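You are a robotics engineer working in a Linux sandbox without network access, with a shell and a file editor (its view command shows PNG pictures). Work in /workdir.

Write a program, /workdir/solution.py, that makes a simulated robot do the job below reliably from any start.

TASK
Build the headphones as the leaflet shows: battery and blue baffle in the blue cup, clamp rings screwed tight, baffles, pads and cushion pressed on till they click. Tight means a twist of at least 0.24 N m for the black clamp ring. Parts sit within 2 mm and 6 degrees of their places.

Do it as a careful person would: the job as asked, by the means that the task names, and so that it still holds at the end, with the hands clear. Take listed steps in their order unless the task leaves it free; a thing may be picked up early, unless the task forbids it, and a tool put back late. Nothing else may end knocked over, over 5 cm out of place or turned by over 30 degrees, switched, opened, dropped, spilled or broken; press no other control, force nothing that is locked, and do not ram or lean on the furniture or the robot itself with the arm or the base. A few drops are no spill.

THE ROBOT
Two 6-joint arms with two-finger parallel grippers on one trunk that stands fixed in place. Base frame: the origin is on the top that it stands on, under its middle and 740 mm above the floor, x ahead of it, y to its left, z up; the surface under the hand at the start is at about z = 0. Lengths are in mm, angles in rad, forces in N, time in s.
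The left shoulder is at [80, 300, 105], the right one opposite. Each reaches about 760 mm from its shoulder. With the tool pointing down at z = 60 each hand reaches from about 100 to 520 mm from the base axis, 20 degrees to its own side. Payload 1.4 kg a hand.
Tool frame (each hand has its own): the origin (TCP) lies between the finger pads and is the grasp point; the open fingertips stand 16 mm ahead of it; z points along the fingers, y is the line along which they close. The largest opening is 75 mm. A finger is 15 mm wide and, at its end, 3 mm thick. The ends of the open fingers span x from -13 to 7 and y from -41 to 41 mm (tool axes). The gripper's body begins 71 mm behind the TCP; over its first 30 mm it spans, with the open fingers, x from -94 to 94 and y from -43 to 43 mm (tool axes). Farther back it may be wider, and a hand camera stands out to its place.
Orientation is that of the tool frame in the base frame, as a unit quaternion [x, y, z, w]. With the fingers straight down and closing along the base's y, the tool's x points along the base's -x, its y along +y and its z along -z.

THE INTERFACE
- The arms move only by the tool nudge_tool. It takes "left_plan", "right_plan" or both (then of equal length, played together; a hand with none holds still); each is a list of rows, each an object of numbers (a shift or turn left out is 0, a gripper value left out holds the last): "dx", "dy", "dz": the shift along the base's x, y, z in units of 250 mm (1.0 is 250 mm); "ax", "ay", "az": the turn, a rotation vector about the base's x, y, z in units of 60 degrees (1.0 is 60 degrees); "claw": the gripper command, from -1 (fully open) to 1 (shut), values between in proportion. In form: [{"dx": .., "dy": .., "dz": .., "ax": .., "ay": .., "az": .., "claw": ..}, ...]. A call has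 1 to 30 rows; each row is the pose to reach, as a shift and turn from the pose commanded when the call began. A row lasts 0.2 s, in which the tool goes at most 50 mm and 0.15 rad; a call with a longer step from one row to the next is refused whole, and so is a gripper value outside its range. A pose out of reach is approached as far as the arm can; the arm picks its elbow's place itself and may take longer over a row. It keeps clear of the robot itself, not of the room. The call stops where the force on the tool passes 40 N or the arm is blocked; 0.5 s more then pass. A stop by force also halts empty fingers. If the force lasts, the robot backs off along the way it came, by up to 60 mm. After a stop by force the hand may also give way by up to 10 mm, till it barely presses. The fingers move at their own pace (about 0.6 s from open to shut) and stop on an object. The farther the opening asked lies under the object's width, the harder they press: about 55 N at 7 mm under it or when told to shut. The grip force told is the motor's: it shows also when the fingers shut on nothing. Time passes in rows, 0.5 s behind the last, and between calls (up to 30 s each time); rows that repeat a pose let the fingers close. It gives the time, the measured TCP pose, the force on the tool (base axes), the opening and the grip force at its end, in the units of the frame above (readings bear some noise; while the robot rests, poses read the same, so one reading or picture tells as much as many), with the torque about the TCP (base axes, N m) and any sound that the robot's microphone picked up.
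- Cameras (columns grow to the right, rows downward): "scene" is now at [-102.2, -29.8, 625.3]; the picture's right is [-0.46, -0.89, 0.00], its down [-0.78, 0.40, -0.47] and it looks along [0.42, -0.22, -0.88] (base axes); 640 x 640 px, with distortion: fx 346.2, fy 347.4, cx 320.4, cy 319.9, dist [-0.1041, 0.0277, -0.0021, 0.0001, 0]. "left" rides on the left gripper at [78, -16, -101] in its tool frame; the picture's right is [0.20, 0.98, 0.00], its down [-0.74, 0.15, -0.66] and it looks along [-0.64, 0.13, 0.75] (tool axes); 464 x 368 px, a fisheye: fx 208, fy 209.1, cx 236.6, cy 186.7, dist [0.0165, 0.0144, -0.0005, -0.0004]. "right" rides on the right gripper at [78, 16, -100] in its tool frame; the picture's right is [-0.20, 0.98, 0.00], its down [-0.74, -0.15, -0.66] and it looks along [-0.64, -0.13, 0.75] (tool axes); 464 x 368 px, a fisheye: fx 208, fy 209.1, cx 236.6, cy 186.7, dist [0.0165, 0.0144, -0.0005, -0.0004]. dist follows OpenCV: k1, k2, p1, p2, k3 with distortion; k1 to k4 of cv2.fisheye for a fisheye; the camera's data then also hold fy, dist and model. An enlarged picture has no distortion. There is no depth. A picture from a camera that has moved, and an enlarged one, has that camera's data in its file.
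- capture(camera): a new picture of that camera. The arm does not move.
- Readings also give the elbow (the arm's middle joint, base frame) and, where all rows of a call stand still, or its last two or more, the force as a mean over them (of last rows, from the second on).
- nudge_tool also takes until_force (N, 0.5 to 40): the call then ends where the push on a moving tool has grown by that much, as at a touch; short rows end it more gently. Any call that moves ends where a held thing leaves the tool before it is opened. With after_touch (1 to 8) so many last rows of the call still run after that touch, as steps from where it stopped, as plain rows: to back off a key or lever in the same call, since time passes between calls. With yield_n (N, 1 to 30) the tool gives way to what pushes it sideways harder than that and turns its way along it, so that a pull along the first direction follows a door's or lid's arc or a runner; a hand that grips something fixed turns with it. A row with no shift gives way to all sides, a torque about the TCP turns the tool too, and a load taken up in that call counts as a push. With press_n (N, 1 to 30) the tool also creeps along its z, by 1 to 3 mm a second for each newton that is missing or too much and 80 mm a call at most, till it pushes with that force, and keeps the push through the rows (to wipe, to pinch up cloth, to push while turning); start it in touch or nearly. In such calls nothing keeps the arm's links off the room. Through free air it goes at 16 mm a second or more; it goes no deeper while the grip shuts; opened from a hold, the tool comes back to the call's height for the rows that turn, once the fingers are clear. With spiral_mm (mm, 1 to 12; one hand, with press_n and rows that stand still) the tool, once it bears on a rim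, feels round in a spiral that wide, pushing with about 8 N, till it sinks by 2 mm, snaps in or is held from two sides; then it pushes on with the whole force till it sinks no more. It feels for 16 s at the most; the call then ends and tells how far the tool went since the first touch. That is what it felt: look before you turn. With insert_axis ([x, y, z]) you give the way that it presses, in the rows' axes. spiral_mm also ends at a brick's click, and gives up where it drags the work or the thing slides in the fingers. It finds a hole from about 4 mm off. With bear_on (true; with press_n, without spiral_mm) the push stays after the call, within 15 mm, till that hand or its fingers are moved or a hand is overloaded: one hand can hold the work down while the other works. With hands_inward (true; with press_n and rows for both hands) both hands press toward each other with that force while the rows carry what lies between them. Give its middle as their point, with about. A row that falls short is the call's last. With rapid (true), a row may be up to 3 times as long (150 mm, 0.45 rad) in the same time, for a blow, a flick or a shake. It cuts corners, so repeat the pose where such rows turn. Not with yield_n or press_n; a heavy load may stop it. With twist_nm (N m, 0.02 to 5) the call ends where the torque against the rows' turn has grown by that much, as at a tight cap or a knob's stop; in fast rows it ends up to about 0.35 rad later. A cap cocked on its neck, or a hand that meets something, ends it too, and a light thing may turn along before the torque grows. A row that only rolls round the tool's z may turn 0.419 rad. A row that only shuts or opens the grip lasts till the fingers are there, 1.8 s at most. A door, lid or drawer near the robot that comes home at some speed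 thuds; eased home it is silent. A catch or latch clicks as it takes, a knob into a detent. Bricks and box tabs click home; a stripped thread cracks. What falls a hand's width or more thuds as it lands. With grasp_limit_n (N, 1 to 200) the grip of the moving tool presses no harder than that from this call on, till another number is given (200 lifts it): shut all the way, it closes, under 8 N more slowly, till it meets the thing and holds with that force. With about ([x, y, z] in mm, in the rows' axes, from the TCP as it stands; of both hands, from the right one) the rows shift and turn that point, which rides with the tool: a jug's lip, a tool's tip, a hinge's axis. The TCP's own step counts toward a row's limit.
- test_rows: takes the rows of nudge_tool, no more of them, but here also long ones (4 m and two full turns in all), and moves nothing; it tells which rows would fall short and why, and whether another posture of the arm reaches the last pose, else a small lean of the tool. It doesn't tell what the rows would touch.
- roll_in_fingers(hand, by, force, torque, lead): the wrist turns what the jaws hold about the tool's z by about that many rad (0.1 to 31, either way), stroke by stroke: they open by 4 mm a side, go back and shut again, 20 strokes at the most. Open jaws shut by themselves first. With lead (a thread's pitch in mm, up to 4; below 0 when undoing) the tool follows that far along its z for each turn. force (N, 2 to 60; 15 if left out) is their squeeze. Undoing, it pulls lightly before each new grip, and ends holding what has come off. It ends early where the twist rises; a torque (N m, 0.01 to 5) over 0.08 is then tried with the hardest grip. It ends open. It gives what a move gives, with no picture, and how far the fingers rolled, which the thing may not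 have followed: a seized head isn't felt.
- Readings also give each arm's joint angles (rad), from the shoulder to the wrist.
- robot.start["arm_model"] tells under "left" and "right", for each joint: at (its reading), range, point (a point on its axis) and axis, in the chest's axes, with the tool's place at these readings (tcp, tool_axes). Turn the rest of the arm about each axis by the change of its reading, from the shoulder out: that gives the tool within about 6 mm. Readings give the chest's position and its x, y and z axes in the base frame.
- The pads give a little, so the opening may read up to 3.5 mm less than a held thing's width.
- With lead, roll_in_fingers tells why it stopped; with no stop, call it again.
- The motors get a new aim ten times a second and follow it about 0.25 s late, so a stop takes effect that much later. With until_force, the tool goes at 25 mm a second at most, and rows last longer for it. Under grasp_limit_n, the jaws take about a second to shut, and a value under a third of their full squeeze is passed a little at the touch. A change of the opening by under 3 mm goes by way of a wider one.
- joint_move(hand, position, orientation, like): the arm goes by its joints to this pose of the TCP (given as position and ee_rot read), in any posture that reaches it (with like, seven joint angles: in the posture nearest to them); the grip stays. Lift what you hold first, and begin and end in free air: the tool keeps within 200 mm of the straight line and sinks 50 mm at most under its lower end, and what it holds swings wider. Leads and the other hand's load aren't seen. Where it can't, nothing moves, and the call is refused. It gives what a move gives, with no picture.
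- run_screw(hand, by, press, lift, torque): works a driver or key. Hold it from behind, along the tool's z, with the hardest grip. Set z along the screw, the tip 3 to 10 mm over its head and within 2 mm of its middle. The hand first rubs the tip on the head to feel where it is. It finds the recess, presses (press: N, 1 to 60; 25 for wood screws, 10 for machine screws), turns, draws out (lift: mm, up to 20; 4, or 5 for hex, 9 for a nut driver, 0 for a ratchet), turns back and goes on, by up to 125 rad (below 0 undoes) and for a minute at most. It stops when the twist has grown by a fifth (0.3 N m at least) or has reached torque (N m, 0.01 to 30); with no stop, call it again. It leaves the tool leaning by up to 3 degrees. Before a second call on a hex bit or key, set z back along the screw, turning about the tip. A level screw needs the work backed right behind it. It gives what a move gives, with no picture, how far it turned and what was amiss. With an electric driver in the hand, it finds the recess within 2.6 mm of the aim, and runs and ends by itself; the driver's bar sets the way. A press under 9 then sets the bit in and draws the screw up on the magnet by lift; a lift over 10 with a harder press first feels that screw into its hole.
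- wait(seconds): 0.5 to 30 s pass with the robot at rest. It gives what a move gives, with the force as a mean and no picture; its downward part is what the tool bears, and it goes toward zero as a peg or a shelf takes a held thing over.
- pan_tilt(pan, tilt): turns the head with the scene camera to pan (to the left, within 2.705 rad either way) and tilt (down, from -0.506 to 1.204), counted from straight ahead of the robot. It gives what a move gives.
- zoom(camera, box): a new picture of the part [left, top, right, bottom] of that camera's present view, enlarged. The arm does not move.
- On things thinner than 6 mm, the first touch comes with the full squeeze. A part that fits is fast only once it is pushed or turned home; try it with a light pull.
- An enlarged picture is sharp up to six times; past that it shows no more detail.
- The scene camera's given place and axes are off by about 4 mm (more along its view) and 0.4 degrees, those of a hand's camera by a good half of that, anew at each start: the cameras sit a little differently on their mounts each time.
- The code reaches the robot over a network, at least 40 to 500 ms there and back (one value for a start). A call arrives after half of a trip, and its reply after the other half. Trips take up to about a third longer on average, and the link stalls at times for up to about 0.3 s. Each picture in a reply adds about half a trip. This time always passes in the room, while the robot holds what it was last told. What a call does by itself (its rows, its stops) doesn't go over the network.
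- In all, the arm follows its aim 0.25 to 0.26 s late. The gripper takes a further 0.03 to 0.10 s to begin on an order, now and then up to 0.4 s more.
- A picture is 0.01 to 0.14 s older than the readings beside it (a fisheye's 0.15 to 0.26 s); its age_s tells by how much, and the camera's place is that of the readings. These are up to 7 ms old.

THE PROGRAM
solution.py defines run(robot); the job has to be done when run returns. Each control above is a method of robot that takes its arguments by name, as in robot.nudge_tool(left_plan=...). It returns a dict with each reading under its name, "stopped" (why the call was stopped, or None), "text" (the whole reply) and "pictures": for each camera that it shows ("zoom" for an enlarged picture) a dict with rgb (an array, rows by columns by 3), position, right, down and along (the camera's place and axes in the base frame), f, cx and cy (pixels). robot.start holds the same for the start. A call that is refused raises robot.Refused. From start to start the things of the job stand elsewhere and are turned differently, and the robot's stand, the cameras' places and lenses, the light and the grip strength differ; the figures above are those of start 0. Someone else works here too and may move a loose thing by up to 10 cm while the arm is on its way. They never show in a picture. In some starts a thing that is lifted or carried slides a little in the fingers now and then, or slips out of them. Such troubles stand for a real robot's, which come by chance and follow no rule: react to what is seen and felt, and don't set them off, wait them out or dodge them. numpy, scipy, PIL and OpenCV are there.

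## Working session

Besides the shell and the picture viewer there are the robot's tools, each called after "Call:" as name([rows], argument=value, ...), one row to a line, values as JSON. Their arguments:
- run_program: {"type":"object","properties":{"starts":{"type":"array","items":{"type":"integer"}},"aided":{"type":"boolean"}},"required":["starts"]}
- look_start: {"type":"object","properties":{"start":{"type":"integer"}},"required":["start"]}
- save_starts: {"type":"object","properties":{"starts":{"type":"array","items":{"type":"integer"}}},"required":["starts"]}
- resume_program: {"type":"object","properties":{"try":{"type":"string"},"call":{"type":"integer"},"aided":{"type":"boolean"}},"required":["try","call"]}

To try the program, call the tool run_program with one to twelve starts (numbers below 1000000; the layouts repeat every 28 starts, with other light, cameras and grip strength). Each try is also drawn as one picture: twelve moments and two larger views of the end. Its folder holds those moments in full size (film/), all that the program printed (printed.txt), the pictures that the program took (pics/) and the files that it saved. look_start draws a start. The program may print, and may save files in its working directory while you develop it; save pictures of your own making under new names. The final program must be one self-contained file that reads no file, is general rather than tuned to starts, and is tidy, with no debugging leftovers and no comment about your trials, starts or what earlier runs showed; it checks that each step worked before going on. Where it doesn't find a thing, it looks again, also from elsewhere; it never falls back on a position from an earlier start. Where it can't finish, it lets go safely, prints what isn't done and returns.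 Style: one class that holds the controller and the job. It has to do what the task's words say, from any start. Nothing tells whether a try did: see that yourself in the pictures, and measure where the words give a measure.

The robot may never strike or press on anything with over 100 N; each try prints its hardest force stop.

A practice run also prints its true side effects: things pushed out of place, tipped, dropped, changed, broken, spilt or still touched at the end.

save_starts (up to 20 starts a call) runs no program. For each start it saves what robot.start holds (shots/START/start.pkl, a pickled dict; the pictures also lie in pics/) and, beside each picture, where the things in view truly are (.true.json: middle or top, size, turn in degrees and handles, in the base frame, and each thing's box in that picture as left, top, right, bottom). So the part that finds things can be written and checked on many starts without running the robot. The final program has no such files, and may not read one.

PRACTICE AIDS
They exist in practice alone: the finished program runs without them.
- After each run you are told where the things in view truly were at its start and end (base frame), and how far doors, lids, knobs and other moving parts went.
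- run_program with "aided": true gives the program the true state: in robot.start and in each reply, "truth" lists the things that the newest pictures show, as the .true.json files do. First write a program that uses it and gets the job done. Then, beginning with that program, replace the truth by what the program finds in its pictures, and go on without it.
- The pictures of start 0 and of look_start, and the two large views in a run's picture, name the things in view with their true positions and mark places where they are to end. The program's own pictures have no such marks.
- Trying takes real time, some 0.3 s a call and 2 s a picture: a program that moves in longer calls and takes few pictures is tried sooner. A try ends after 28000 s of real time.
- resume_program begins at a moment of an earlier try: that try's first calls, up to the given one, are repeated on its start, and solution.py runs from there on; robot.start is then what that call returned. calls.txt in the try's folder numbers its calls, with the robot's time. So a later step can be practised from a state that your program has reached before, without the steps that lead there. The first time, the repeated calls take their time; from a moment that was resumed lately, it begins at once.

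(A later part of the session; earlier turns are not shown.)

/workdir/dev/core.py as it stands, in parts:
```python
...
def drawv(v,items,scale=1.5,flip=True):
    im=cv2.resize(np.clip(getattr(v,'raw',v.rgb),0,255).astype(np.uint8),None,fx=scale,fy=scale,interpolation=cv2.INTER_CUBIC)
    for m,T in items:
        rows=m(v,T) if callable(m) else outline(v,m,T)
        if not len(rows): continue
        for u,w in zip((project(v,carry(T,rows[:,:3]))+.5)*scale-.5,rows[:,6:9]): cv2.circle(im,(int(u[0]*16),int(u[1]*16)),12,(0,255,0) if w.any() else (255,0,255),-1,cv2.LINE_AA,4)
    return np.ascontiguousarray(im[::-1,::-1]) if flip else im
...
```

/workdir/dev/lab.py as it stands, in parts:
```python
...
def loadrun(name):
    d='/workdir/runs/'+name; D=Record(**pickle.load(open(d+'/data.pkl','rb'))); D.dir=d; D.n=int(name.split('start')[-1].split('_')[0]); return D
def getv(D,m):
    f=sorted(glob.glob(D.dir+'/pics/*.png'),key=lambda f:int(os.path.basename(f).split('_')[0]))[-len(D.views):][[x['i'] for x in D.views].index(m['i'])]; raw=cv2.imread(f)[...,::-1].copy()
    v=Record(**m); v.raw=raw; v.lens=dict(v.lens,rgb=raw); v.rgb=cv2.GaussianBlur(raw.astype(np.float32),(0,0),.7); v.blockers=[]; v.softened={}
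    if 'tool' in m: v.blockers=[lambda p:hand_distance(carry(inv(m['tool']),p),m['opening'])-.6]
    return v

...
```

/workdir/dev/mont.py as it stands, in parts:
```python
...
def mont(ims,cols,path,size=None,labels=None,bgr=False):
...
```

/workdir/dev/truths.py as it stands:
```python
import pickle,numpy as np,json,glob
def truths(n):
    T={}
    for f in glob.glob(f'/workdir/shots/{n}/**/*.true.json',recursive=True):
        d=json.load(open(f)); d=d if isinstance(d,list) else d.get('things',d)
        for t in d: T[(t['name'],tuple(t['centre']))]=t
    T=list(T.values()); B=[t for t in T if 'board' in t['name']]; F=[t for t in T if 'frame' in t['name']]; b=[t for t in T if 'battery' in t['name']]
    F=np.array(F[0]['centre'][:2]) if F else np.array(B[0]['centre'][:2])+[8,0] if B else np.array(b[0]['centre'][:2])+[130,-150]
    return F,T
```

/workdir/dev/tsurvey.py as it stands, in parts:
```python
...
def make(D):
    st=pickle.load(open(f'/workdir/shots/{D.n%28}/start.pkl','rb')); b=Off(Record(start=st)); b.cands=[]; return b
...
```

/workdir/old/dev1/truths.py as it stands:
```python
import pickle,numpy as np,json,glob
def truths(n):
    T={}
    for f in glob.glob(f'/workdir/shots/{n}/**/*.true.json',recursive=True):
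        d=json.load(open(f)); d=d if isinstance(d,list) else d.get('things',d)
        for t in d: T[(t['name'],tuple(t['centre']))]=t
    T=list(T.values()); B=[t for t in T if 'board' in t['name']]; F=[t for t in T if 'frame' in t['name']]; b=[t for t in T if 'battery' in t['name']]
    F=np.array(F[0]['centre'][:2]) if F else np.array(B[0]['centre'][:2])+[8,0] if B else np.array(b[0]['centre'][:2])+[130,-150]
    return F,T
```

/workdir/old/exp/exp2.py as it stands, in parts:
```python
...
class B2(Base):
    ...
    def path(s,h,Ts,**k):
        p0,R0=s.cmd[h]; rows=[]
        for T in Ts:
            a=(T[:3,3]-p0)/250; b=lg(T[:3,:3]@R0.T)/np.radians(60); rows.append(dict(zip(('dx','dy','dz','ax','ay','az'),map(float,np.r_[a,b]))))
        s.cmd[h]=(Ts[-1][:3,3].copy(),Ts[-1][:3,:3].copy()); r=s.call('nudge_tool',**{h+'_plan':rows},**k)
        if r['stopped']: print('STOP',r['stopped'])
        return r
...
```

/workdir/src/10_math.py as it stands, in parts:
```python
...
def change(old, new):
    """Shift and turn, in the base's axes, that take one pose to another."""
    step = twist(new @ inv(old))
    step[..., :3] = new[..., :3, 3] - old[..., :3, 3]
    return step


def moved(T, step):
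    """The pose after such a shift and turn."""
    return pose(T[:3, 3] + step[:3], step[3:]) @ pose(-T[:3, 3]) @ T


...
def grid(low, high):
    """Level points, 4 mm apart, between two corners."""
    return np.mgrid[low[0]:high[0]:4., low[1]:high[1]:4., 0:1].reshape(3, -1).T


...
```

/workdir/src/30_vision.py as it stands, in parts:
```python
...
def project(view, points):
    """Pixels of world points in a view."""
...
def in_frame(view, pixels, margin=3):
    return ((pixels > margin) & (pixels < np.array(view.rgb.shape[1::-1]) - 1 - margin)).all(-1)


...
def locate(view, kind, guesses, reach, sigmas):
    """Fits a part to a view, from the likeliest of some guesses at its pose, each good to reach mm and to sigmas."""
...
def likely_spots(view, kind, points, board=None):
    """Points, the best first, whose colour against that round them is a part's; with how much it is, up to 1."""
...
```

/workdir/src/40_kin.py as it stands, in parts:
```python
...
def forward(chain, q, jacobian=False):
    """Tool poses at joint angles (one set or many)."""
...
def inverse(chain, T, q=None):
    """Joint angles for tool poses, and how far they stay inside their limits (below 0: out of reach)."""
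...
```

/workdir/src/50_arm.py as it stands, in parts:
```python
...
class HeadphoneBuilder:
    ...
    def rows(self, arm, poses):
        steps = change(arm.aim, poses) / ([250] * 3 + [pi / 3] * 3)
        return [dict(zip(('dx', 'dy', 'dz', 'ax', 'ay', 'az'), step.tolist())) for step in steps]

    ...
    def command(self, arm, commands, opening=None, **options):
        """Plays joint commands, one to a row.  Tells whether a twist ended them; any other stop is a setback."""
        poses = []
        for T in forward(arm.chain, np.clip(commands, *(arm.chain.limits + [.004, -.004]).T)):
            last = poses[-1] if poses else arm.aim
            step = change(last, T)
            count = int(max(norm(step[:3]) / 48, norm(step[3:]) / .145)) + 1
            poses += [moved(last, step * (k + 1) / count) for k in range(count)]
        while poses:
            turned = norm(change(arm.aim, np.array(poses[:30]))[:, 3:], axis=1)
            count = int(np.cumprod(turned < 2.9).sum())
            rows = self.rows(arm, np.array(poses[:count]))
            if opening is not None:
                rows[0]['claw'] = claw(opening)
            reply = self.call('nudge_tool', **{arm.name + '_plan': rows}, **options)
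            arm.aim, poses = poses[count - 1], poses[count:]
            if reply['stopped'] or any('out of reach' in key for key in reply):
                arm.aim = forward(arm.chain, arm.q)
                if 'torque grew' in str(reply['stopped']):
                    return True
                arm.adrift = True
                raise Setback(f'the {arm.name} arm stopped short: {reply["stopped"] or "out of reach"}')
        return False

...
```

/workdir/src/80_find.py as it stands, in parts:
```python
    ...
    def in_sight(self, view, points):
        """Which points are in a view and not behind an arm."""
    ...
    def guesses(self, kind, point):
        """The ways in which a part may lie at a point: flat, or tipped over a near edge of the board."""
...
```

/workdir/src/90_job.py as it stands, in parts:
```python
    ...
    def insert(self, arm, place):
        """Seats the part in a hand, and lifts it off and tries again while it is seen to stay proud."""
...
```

Call:
run_program(starts=[48,46], aided=true)

```text
start 48: the program ran to its end; ended at 306 s after 186 calls; force stops 0; side effects: none; picture: runs/025_start48/film.png
truly, at the start (base frame, mm): pouch battery middle [228.0, 115.0, 17.0], turned -86.0 degrees; radio module middle [111.0, -11.0, 5.0], turned 155.0 degrees; felt disc middle [232.0, 191.0, 16.0], turned -90.0 degrees; gold driver middle [144.0, 96.0, 8.0], turned 135.0 degrees; steel grille middle [308.0, 253.0, 19.0], turned -90.0 degrees; felt disc middle [360.0, -450.0, 11.0], turned 141.0 degrees; steel grille middle [308.0, -323.0, 19.0], turned -90.0 degrees; blue baffle middle [318.0, 153.0, 18.0], turned -90.0 degrees; black clamp ring middle [248.0, 342.0, 20.0], turned -85.0 degrees; brown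 ear pad middle [434.0, 155.0, 27.0], turned -90.0 degrees; red baffle middle [318.0, -223.0, 18.0], turned -90.0 degrees; black clamp ring middle [388.0, -367.0, 20.0], turned -115.0 degrees; brown ear pad middle [425.0, -239.0, 27.0], turned 0.0 degrees; headband cushion middle [472.0, -372.0, 28.0], turned 118.0 degrees; headphone frame middle [358.0, -35.0, 28.0], turned -90.0 degrees; grey work board middle [350.0, -35.0, 16.0], turned -90.0 degrees
truly, at the end (base frame, mm): radio module middle [288.0, -100.0, 20.0], turned 90.0 degrees; steel grille middle [308.0, 253.0, 19.0], turned -90.0 degrees; felt disc middle [287.0, -101.0, 28.0], turned -147.0 degrees; gold driver middle [159.0, -394.0, 8.0], turned -68.0 degrees; steel grille middle [308.0, -323.0, 19.0], turned -90.0 degrees; blue baffle middle [318.0, 153.0, 18.0], turned -90.0 degrees; black clamp ring middle [248.0, 342.0, 20.0], turned -85.0 degrees; brown ear pad middle [434.0, 155.0, 27.0], turned -90.0 degrees; red baffle middle [318.0, -223.0, 18.0], turned -90.0 degrees; black clamp ring middle [388.0, -367.0, 20.0], turned -115.0 degrees; brown ear pad middle [425.0, -239.0, 27.0], turned 0.0 degrees; headband cushion middle [472.0, -372.0, 28.0], turned 118.0 degrees
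Gave up, as stop_at.  Not done: felt (blue), blue baffle (blue), red baffle (red), driver (red), driver (blue), grille (blue), grille (red), ring (red), screw (red), ring (blue), screw (blue), pad (blue), pad (red), cushion (band)

start 46: the program ran to its end; ended at 54 s after 69 calls; force stops 0; side effects: none; picture: runs/025_start46/film.png
truly, at the start (base frame, mm): pouch battery middle [228.0, -85.0, 17.0], turned -86.0 degrees; radio module middle [116.0, -111.0, 5.0], turned 56.0 degrees; felt disc middle [178.0, -229.0, 12.0], turned -105.0 degrees; gold driver middle [276.0, 149.0, 20.0], turned 146.0 degrees; steel grille middle [308.0, 53.0, 19.0], turned -90.0 degrees; felt disc middle [436.0, -515.0, 16.0], turned 24.0 degrees; gold driver middle [134.0, -491.0, 8.0], turned 161.0 degrees; steel grille middle [308.0, -523.0, 19.0], turned -90.0 degrees; blue baffle middle [138.0, -9.0, 6.0], turned 54.0 degrees; black clamp ring middle [360.0, 147.0, 20.0], turned 139.0 degrees; brown ear pad middle [434.0, -45.0, 27.0], turned -90.0 degrees; red baffle middle [238.0, -634.0, 18.0], turned 163.0 degrees; black clamp ring middle [437.0, -607.0, 20.0], turned 82.0 degrees; brown ear pad middle [427.0, -412.0, 27.0], turned -1.0 degrees; headband cushion middle [499.0, -598.0, 28.0], turned 94.0 degrees; headphone frame middle [358.0, -235.0, 28.0], turned -90.0 degrees
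truly, at the end (base frame, mm): pouch battery middle [228.0, -85.0, 17.0], turned -86.0 degrees; gold driver middle [276.0, 149.0, 20.0], turned 146.0 degrees; steel grille middle [308.0, 53.0, 19.0], turned -90.0 degrees; felt disc middle [436.0, -515.0, 16.0], turned 24.0 degrees; gold driver middle [134.0, -491.0, 8.0], turned 161.0 degrees; steel grille middle [308.0, -523.0, 19.0], turned -90.0 degrees; black clamp ring middle [360.0, 147.0, 20.0], turned 139.0 degrees; brown ear pad middle [434.0, -45.0, 27.0], turned -90.0 degrees; red baffle middle [238.0, -634.0, 18.0], turned 163.0 degrees; black clamp ring middle [437.0, -607.0, 20.0], turned 82.0 degrees; headband cushion middle [499.0, -598.0, 28.0], turned 94.0 degrees; headphone frame middle [358.0, -235.0, 28.0], turned -90.0 degrees; grey work board middle [350.0, -235.0, 16.0], turned -90.0 degrees
Gave up, as no way for the arm to get there.  Not done: battery (blue), module (red), felt (red), felt (blue), blue baffle (blue), red baffle (red), driver (red), driver (blue), grille (blue), grille (red), ring (red), screw (red), ring (blue), screw (blue), pad (blue), pad (red), cushion (band)
```

```bash
cd /workdir; dev/lg 025_start48 zzz 170; dev/lg 025_start46 zzz 230 | head -24
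```

```text
[0 0] STEP prepare cpu 1
[5 3] frame [349.74 -31.02] 0.26 0.88
[12 14] frame [349.29 -30.59] 0.25 0.80
[15 20] fingers left True [-1.84 2.72 2.5 ] 0.83
[16 20] fix blue False 0.22 [0 0 0.] 0.0 F [0 0 0.]
[19 24] fix red True 0.89 [-6.9 9.6 -2.9] 1.7 F [0.1 -0.1 0.1]
[22 29] fix blue True 0.95 [-4.7 -1.9 0.7] 1.3 F [0.3 -0.2 -0.8]
[25 33] fix red True 0.91 [0.2 1.2 -0.5] 0.4 F [0.4 -0.2 -0.8]
[31 48] fingers right False [0 0 0.] 0.52
[34 52] fingers right True [1.23 0.48 3.42] 0.93
[35 52] fix blue True 0.87 [-7.3 3.4 -3.3] 2.0 F [0.5 -0.3 -0.9]
[38 56] fix red True 0.96 [-4.9 0.6 1 ] 2.5 F [0.9 -0.3 -0.4]
[41 59] fix blue True 0.92 [0.6 -1.3 -0.7] 0.7 F [0.9 -0.3 -0.4]
[60 96] survey 9 views; missing {'module': 1} []
[61 99] STEP assemble battery blue cpu 19
[64 103] see battery left 0.88 [0.7 -1.8 -0.6 -1.2 -0.7 -0.7] tilt 1 dz -0.8
[64 103] option left cost 1.5 pick 0.1 pitch 0.00 at [219 119 17.] stop None
[66 105] see battery left 0.87 [0.1 -0.3 -1.2 0.3 -0.2 -0 ] tilt 1 dz -1.1
[70 110] held 0.76 [-0.6 -0 -0.9 -0.3 -0.1 0.3] 24.9
[73 113] fix blue True 0.91 [0.5 0.7 0.7] 0.2 F [0.8 -0.3 -0.3]
[73 113] off [0.5 0.2 14.9 -0.4 -0.1 -0 ]
[75 115] fix blue True 0.87 [0.7 0.4 0.3] 0.1 F [0.8 -0.3 -0.3]
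[75 115] off [-1.2 2.1 2.9 0.5 0.3 0.1]
[77 122] fix blue True 0.87 [-0.5 -0 0.5] 0.1 F [1 -0.3 -0.3]
[77 122] off [-0.4 2.3 2.6 0.6 -0.3 0.2]
[79 124] fix blue True 0.90 [-0.1 -0.5 -0.6] 0.1 F [1.1 -0.2 -0.3]
[79 124] off [-0.1 -0.2 7.6 0.2 -0 -0 ]
[81 126] fix blue True 0.89 [-0.4 -0.8 0.2] 0.1 F [1.1 -0.1 -0.4]
[81 126] off [-0 -0 5.3 0.2 -0.1 0.1]
[83 133] fix blue True 0.85 [0.3 0.4 0.4] 0.1 F [1 -0.3 -0.3]
[83 133] off [0.3 0.6 0.5 -0.1 -0.1 -0.2]
[88 139] fix blue True 0.95 [-0.1 -0.5 0 ] 0.1 F [1 -0.1 -0.4]
[88 139] EXAMINE battery True 0.88 [0.3 -0.1 -0.7 -1.7 -0 -0 ] [([288, 31, 20], 0)]
[89 141] STEP assemble module red cpu 21
[126 204] survey 13 views; missing {} [('module', 1.31)]
[129 209] see module right 0.71 [3.3 5.1 2.4 0.6 0.4 0.4] tilt 1 dz 2.3
[129 209] option right cost 1.2 pick 0.2 pitch 0.20 at [102 -4 5.] stop None
[131 211] see module right 0.78 [0.7 0 1.8 -0.1 0.2 -0.5] tilt 1 dz 1.7
[135 216] held 0.81 [-0.6 0.1 -0.1 -0.4 -1.9 -0.2] 22.8
[138 221] fix red True 0.96 [0.4 1.4 1.7] 1.1 F [1.1 -0.4 -0.3]
[138 221] off [0.3 1.1 16.3 0.4 -0.6 -1.1]
[140 223] fix red True 0.97 [0.5 -0.3 0.5] 0.2 F [1 -0.3 -0.3]
[140 223] off [-1.1 -1.9 3.4 -0.3 0.3 0.1]
[142 230] fix red True 0.97 [0.3 -0.6 0.7] 0.1 F [0.9 -0.1 -0.4]
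[142 230] off [-0.7 -1.9 2.7 -0.2 -0.1 0.1]
[144 232] fix red True 0.97 [0.7 -0.4 0.1] 0.1 F [0.7 0 -0.4]
[144 232] off [-0 -0.8 7.5 -0.1 0.1 0.1]
[146 234] fix red True 0.96 [0.2 -0.3 0.7] 0.1 F [0.7 0 -0.4]
[146 234] off [-0.8 0.1 4.7 0.1 0 0.1]
[148 241] fix red True 0.97 [-0.3 0.6 0.8] 0.2 F [0.8 -0.3 -0.3]
[148 241] off [-2.2 0.2 2.5 0.3 0.3 0.2]
[150 243] fix red True 0.98 [-0.2 0.4 -0.3] 0.1 F [0.9 -0.4 -0.3]
[150 243] off [0.1 0.3 8.1 -0 -0 -0.5]
[152 244] fix red True 0.97 [-0.1 -0.1 0.5] 0.1 F [0.9 -0.4 -0.3]
[152 244] off [0.2 -0.4 5.3 0.2 0.1 -0 ]
[154 251] SLID 0.63 [-0.5 -0.2 0.5 0.2 -0.3 0.1]
[154 251] fix red True 0.97 [0.1 0.4 0.4] 0.1 F [0.8 -0.6 -0.3]
[154 251] off [0.7 0.1 -0.5 -0 -0.3 -0.2]
[159 258] fix red True 0.94 [-0.1 -0.3 -0.2] 0.1 F [0.9 -0.5 -0.3]
[159 258] EXAMINE module True 0.54 [0.7 0.2 -0.6 -0.1 1.7 -0.3] [([288, -101, 20], 0)]
[160 260] STEP assemble felt red cpu 37
[163 265] see felt right 0.92 [-9.4 -5.3 -2.3 0.9 0.9 0.3] tilt 19 dz -2.6
[163 265] option right cost 0.5 pick 0.2 pitch 0.20 at [346 -455 11.] stop None
[165 267] see felt right 0.94 [-0.1 0.5 -2.9 -0 0.2 0.1] tilt 19 dz -2.9
[169 273] held 0.97 [1 -0 0.6 0.2 -0.2 -0 ] 42.3
[172 279] fix red True 0.95 [0.3 -0.8 0.3] 0.1 F [0.9 -0.3 -0.3]
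[172 279] off [-1 -1.1 18.3 0.2 0.1 -0 ]
[174 281] fix red True 0.97 [0.2 -0.2 0.1] 0.1 F [0.8 -0.2 -0.3]
[174 281] off [-1.7 -0.9 8.2 -0 0.2 -0 ]
[176 288] fix red True 0.93 [0.3 -0.2 0.5] 0.1 F [0.7 -0.1 -0.4]
[176 288] off [-0.8 -0.3 -0.3 -0.2 0.3 0 ]
[181 294] fix red True 0.94 [-0.4 0.1 -0.1] 0.0 F [0.8 -0.1 -0.3]
[181 294] EXAMINE felt True 0.94 [-1.3 -0.4 0.3 -0.2 0.4 -0 ] [([287, -101, 28], 0)]
[183 297] STEP withdraw cpu 38
[185 303] END cpu 38 [('felt', 'blue')]
[0 0] STEP prepare cpu 0
[5 3] frame [360.94 -235.92] -0.11 0.92
[12 12] frame [358.99 -237.91] -0.12 0.91
[16 22] fingers left True [-1.12 1.38 0.02] 0.96
[17 22] fix blue True 0.94 [-0.1 -9.6 -2.2] 3.0 F [0 0.1 -0.1]
[17 22] SETBACK no way for the arm to get there ['calibrate', 'hover']
[18 22] ! test left hand would fall short: row 8, 9, 10, 11, 12, 13 (row 8: joint 4 at its end (1 is at the shoulder); short by 13.0 mm and 5.725 rad; another posture of the a
[19 22] ! test left hand would fall short: row 9, 10, 11, 12, 13 (row 9: joint 4 at its end (1 is at the shoulder); short by 32.0 mm and 5.533 rad; another posture of the arm 
[20 22] ! test left hand would fall short: row 8, 9, 10, 11, 12, 13 (row 8: joint 4 at its end (1 is at the shoulder); short by 20.0 mm and 5.742 rad; another posture of the a
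[21 22] ! test left hand would fall short: row 9, 10, 11, 12, 13, 14 (row 9: joint 4 at its end (1 is at the shoulder); short by 40.0 mm and 5.236 rad; another posture of the 
[22 22] ! test left hand would fall short: row 7, 8, 9, 10, 11, 12, 13 (row 7: joint 4 at its end (1 is at the shoulder); short by 15.0 mm and 0.436 rad; another posture of th
[23 22] ! test left hand would fall short: row 8, 9, 10, 11, 12, 13 (row 8: joint 4 at its end (1 is at the shoulder); short by 26.0 mm and 5.637 rad; another posture of the a
[24 22] ! test left hand would fall short: row 5, 7, 8, 9, 10, 11, 12, 13 (row 5: joint 4 at its end (1 is at the shoulder); short by 11.0 mm and 0.297 rad; another posture of
[25 22] ! test left hand would fall short: row 9, 10, 11, 12, 13, 14 (row 9: joint 4 at its end (1 is at the shoulder); short by 44.0 mm and 5.48 rad; another posture of the a
[26 22] ! test left hand would fall short: row 8, 9, 10, 11, 12, 13 (row 8: joint 4 at its end (1 is at the shoulder); short by 17.0 mm and 5.568 rad; another posture of the a
[27 22] ! test left hand would fall short: row 8, 9, 10, 11, 12, 13 (row 8: joint 6 at its end (1 is at the shoulder); short by 12.0 mm and 2.827 rad; another posture of the a
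[28 22] ! test left hand would fall short: row 8, 9, 10, 11, 12, 13 (row 8: joint 4 at its end (1 is at the shoulder); short by 22.0 mm and 5.707 rad; another posture of the a
[29 22] ! test left hand would fall short: row 9, 10, 11, 12, 13, 14 (row 9: joint 6 at its end (1 is at the shoulder); short by 20.0 mm and 2.496 rad; another posture of the 
[32 27] fingers left True [-0.03 -0.04 0.12] 0.97
[33 27] fix blue True 0.93 [-1 1.8 0.1] 0.9 F [0 -0.1 0 ]
[33 27] SETBACK no way for the arm to get there ['calibrate', 'hover']
[36 29] fingers left True [0.02 -0.05 0 ] 0.95
[37 29] fix blue True 0.93 [-0.7 0.8 0.1] 0.3 F [-0 -0.1 0 ]
[37 29] SETBACK no way for the arm to get there ['calibrate', 'hover']
```

```bash
cd /workdir && cat > /tmp/o.py <<'E'
import sys; sys.path.insert(0,'/workdir/dev')
from tsurvey import *
D=loadrun('025_start48'); b=make(D); b.board=D.board; K=KINDS['module']; c=np.array([102,-4,5.]); ims=[]; lab=[]
for m in D.views:
    if m['i']>126: break
    v=getv(D,m)
    if in_frame(v,project(v,c)) and (m['i']>41):
        for a,q in zip(b.arms,m['qs']): a.q=q
        P=grid(c-30,c+30)+[0,0,7]; sp=list(likely_spots(v,K,P,b.board)); p,l=sp[0] if sp else (c,0)
        f=locate(v,K,b.guesses(K,p),11,(5,5,5,.05,.05,.2)); im=drawv(v,[(K.model,f.pose)],2,False); u=(project(v,c)*2).astype(int); im=np.pad(im,((120,120),(120,120),(0,0)))
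        ims.append(im[u[1]:u[1]+240,u[0]:u[0]+240]); lab.append('%d l%.2f s%.2f %d'%(m['i'],l,f.score,b.in_sight(v,c[None])[0]))
for f in ('v016_fix.jpg',): ims.append(cv2.resize(cv2.imread(D.dir+'/'+f)[...,::-1],(240,240))); lab.append(f)
m=[m for m in D.views if m['i']==31][0]; ims.append(cv2.resize(getv(D,m).raw,(240,240))); lab.append('fing')
mont(ims,5,'/tmp/a.png',labels=lab)
D=loadrun('025_start46'); b=make(D); b.board=D.board; b.error=D.error; arm=b.arms[0]; arm.q=D.log[17]['q'][0]; print(arm.q,arm.chain.limits.T); print(D.log[17]['r']['text'][:500])
e=D.log[17]; aim=e['aim'][0]
for r in e['k']['left_plan']:
    T=moved(aim,np.array([r[k] for k in('dx','dy','dz','ax','ay','az')])*([250]*3+[pi/3]*3)); print(T[:3,3].round(),*inverse(arm.chain,T))
E
python3 /tmp/o.py
```

```text
[ 1.58  0.86  0.86  1.42  2.32 -1.56] [[-2.58 -1.54  0.03 -1.54  0.03 -2.06]
 [ 3.02  2.06  3.05  1.54  3.11  2.06]]
left hand would fall short: row 8, 9, 10, 11, 12, 13 (row 8: joint 4 at its end (1 is at the shoulder); short by 13.0 mm and 5.725 rad; another posture of the arm reaches the last pose)
[ 203. -171.  133.] [ 1.58  0.86  0.86  1.42  2.32 -1.56] 0.11158662558253796
[ 221. -150.  135.] [ 1.51  1.42 -0.35  2.07  2.23 -1.36] -0.5312077004063889
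[ 239. -124.  139.] [ 1.43  1.35 -0.29  2.06  2.1  -1.07] -0.5271015108508716
[ 254. -111.  142.] [ 1.33  0.81  0.69  1.52  1.95 -0.72] 0.02019777199105177
[ 264. -104.  148.] [ 1.21  0.8   0.62  1.52  1.77 -0.32] 0.02069221860130077
[266. -93. 156.] [1.08 0.75 0.64 1.51 1.59 0.1 ] 0.02094453888231973
[262. -74. 163.] [0.96 0.67 0.79 1.52 1.4  0.53] 0.020826922073784004
[267. -64. 170.] [0.84 0.58 0.98 1.46 1.22 0.93] 0.072032870255901
[290. -64. 175.] [0.73 0.51 1.15 1.34 1.06 1.29] 0.1931588408131144
[315. -59. 180.] [0.64 0.46 1.28 1.24 0.93 1.59] 0.29338335427259166
[336. -50. 183.] [0.58 0.43 1.37 1.17 0.83 1.81] 0.24625114408233073
[339. -48. 183.] [ 0.57  1.54 -0.9   2.33  0.82  1.85] -0.9371828893277446
[339. -48. 183.] [ 0.57  1.54 -0.9   2.33  0.82  1.85] -0.937182889327925
```

View /tmp/a.png

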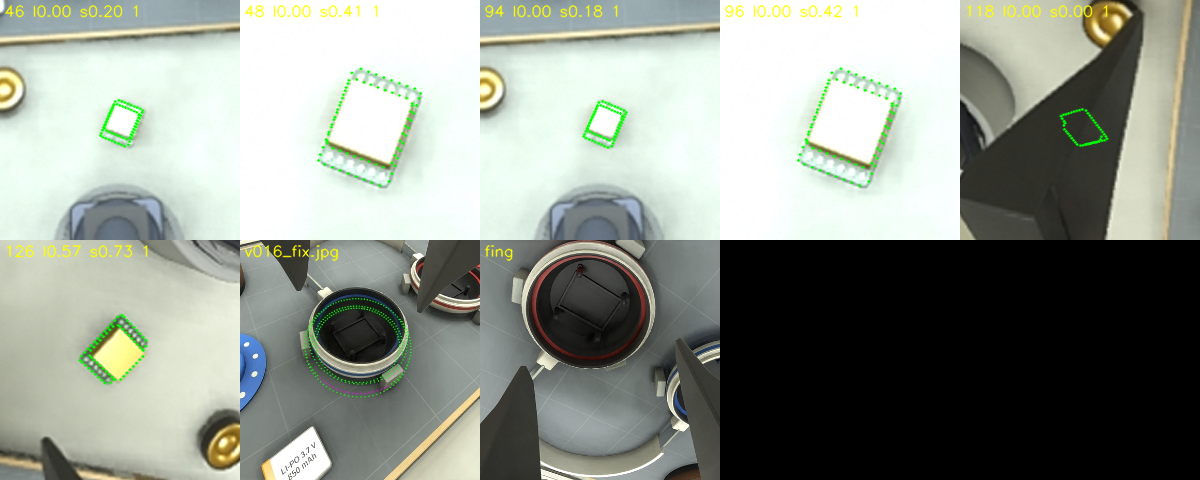

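```bash
cd /workdir && cat > /tmp/o.py <<'E'
import sys; sys.path.insert(0,'/workdir/dev')
from lab import *
D=loadrun('025_start48')
for i in list(range(62,88))+list(range(127,147)):
    e=D.log[i]
    if e['c']!='nudge_tool': continue
    a=0 if 'left_plan' in e['k'] else 1; rows=e['k'][('left','right')[a]+'_plan']
    if 'dx' not in rows[0]: continue
    q0=D.log[i-1]['q'][a]; q=e['q'][a]; qc=inverse(D.chains[a],D.log[i+1]['aim'][a],q)[0]
    print(i,len(rows),'move',((q-q0)*1e3).round().astype(int),'cmd-meas',((qc-q)*1e3).round().astype(int),change(forward(D.chains[a],qc),forward(D.chains[a],q))[:3].round(1))
E
python3 /tmp/o.py
```

```text
62 19 move [1170  256 -109 -340 -170   48] cmd-meas [ 5 10 -8 -4 -3  4] [-0.1  3.7  0.7]
64 4 move [   5   13   98 -125   -3  -11] cmd-meas [  4   4  11 -10  -2   0] [ 1.8 -0.1  3.5]
66 6 move [  4  19  40 -61   7   9] cmd-meas [ 5  7  7 -4  6  3] [ 1.3 -1.3  3. ]
68 5 move [  2 -29 -57  84   1   0] cmd-meas [  2  -8 -13  10   3   4] [-1.2  1.7 -5. ]
71 8 move [  11  394 -492  111    9  -47] cmd-meas [ 5 12  3  2  4 -6] [ 1.6 -0.8  4.3]
73 4 move [  4  18  25 -26   4   7] cmd-meas [ 2  4  3 -5  3  0] [0.1 0.4 2. ]
75 30 move [-1 -3  6 -9  7  0] cmd-meas [  1  15  17 -19  -9  -1] [ 2.2 -0.3  9.4]
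77 3 move [ -2  -2 -23  22  -9  -7] cmd-meas [ -4 -10  -6   0  -6  -2] [-1.5  1.5 -4.5]
79 1 move [ -2   0  11 -12   2   0] cmd-meas [-4 -9  8 -4 -8 -5] [ 0.3 -0.6 -1.1]
81 30 move [  0   1  19 -23  -2  -4] cmd-meas [-1 14 12 -6 -2  0] [ 1.6 -2.7  7.3]
83 2 move [ 0 -1 -1  1  0  0] cmd-meas [ 0  1  1 -1  0  0] [0.1 0.  0.5]
85 8 move [   0  -16 -118  143    0   -2] cmd-meas [ -1 -18  -4   2   0   0] [-1.   0.8 -7.1]
127 12 move [ 363  225   30 -433   47 -390] cmd-meas [ 6 10  1 -3  4 -4] [0.8 0.  2.9]
129 4 move [ -10   43   54 -106  -10  -17] cmd-meas [-4  8  8 -7 -7 -6] [-0.   1.4  3.9]
131 5 move [ -2  22  27 -47   0   3] cmd-meas [ -7   7  10  -8 -10   4] [0.2 1.9 4.2]
133 5 move [ -3 -27 -60  88  -2   0] cmd-meas [ -1 -11  -8   5  -3   4] [-0.1 -2.  -5. ]
136 19 move [-687   40  -70   85   83  459] cmd-meas [-4 15  0 -1  4  2] [-0.7  1.5  4.2]
138 5 move [ -1  23  26 -31  -3 -24] cmd-meas [-4  6  3 -4 -4  0] [-0.1  0.6  2.4]
140 30 move [  3  -3   7 -10   3   2] cmd-meas [  0  19  16 -19  -3   2] [1.7 0.9 9.2]
142 3 move [  2  -1 -20  23  -2   2] cmd-meas [  3  -7 -10   4  -5   5] [-1.  -3.2 -4.6]
144 1 move [  2   1  12 -16  -3   1] cmd-meas [ 3  9  3  1 -1  6] [2.1 0.1 3.2]
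146 30 move [-2  1 10 -9 -4 -5] cmd-meas [  1  19  14 -18   6   6] [0.9 1.5 8.9]
```

```bash
cd /workdir && ls && wc -l src/*.py dev/*.py
```

```text
ck
dev
old
pics
runs
shots
solution.py
src
start0
   88 src/10_math.py
   86 src/20_shape.py
  177 src/25_parts.py
  179 src/30_vision.py
   58 src/40_kin.py
  164 src/50_arm.py
  198 src/60_plan.py
  136 src/70_look.py
  121 src/80_find.py
  264 src/90_job.py
   87 dev/core.py
   17 dev/exp20.py
  105 dev/lab.py
    9 dev/mont.py
    9 dev/truths.py
   27 dev/tsurvey.py
    5 dev/vm.py
 1730 total
```

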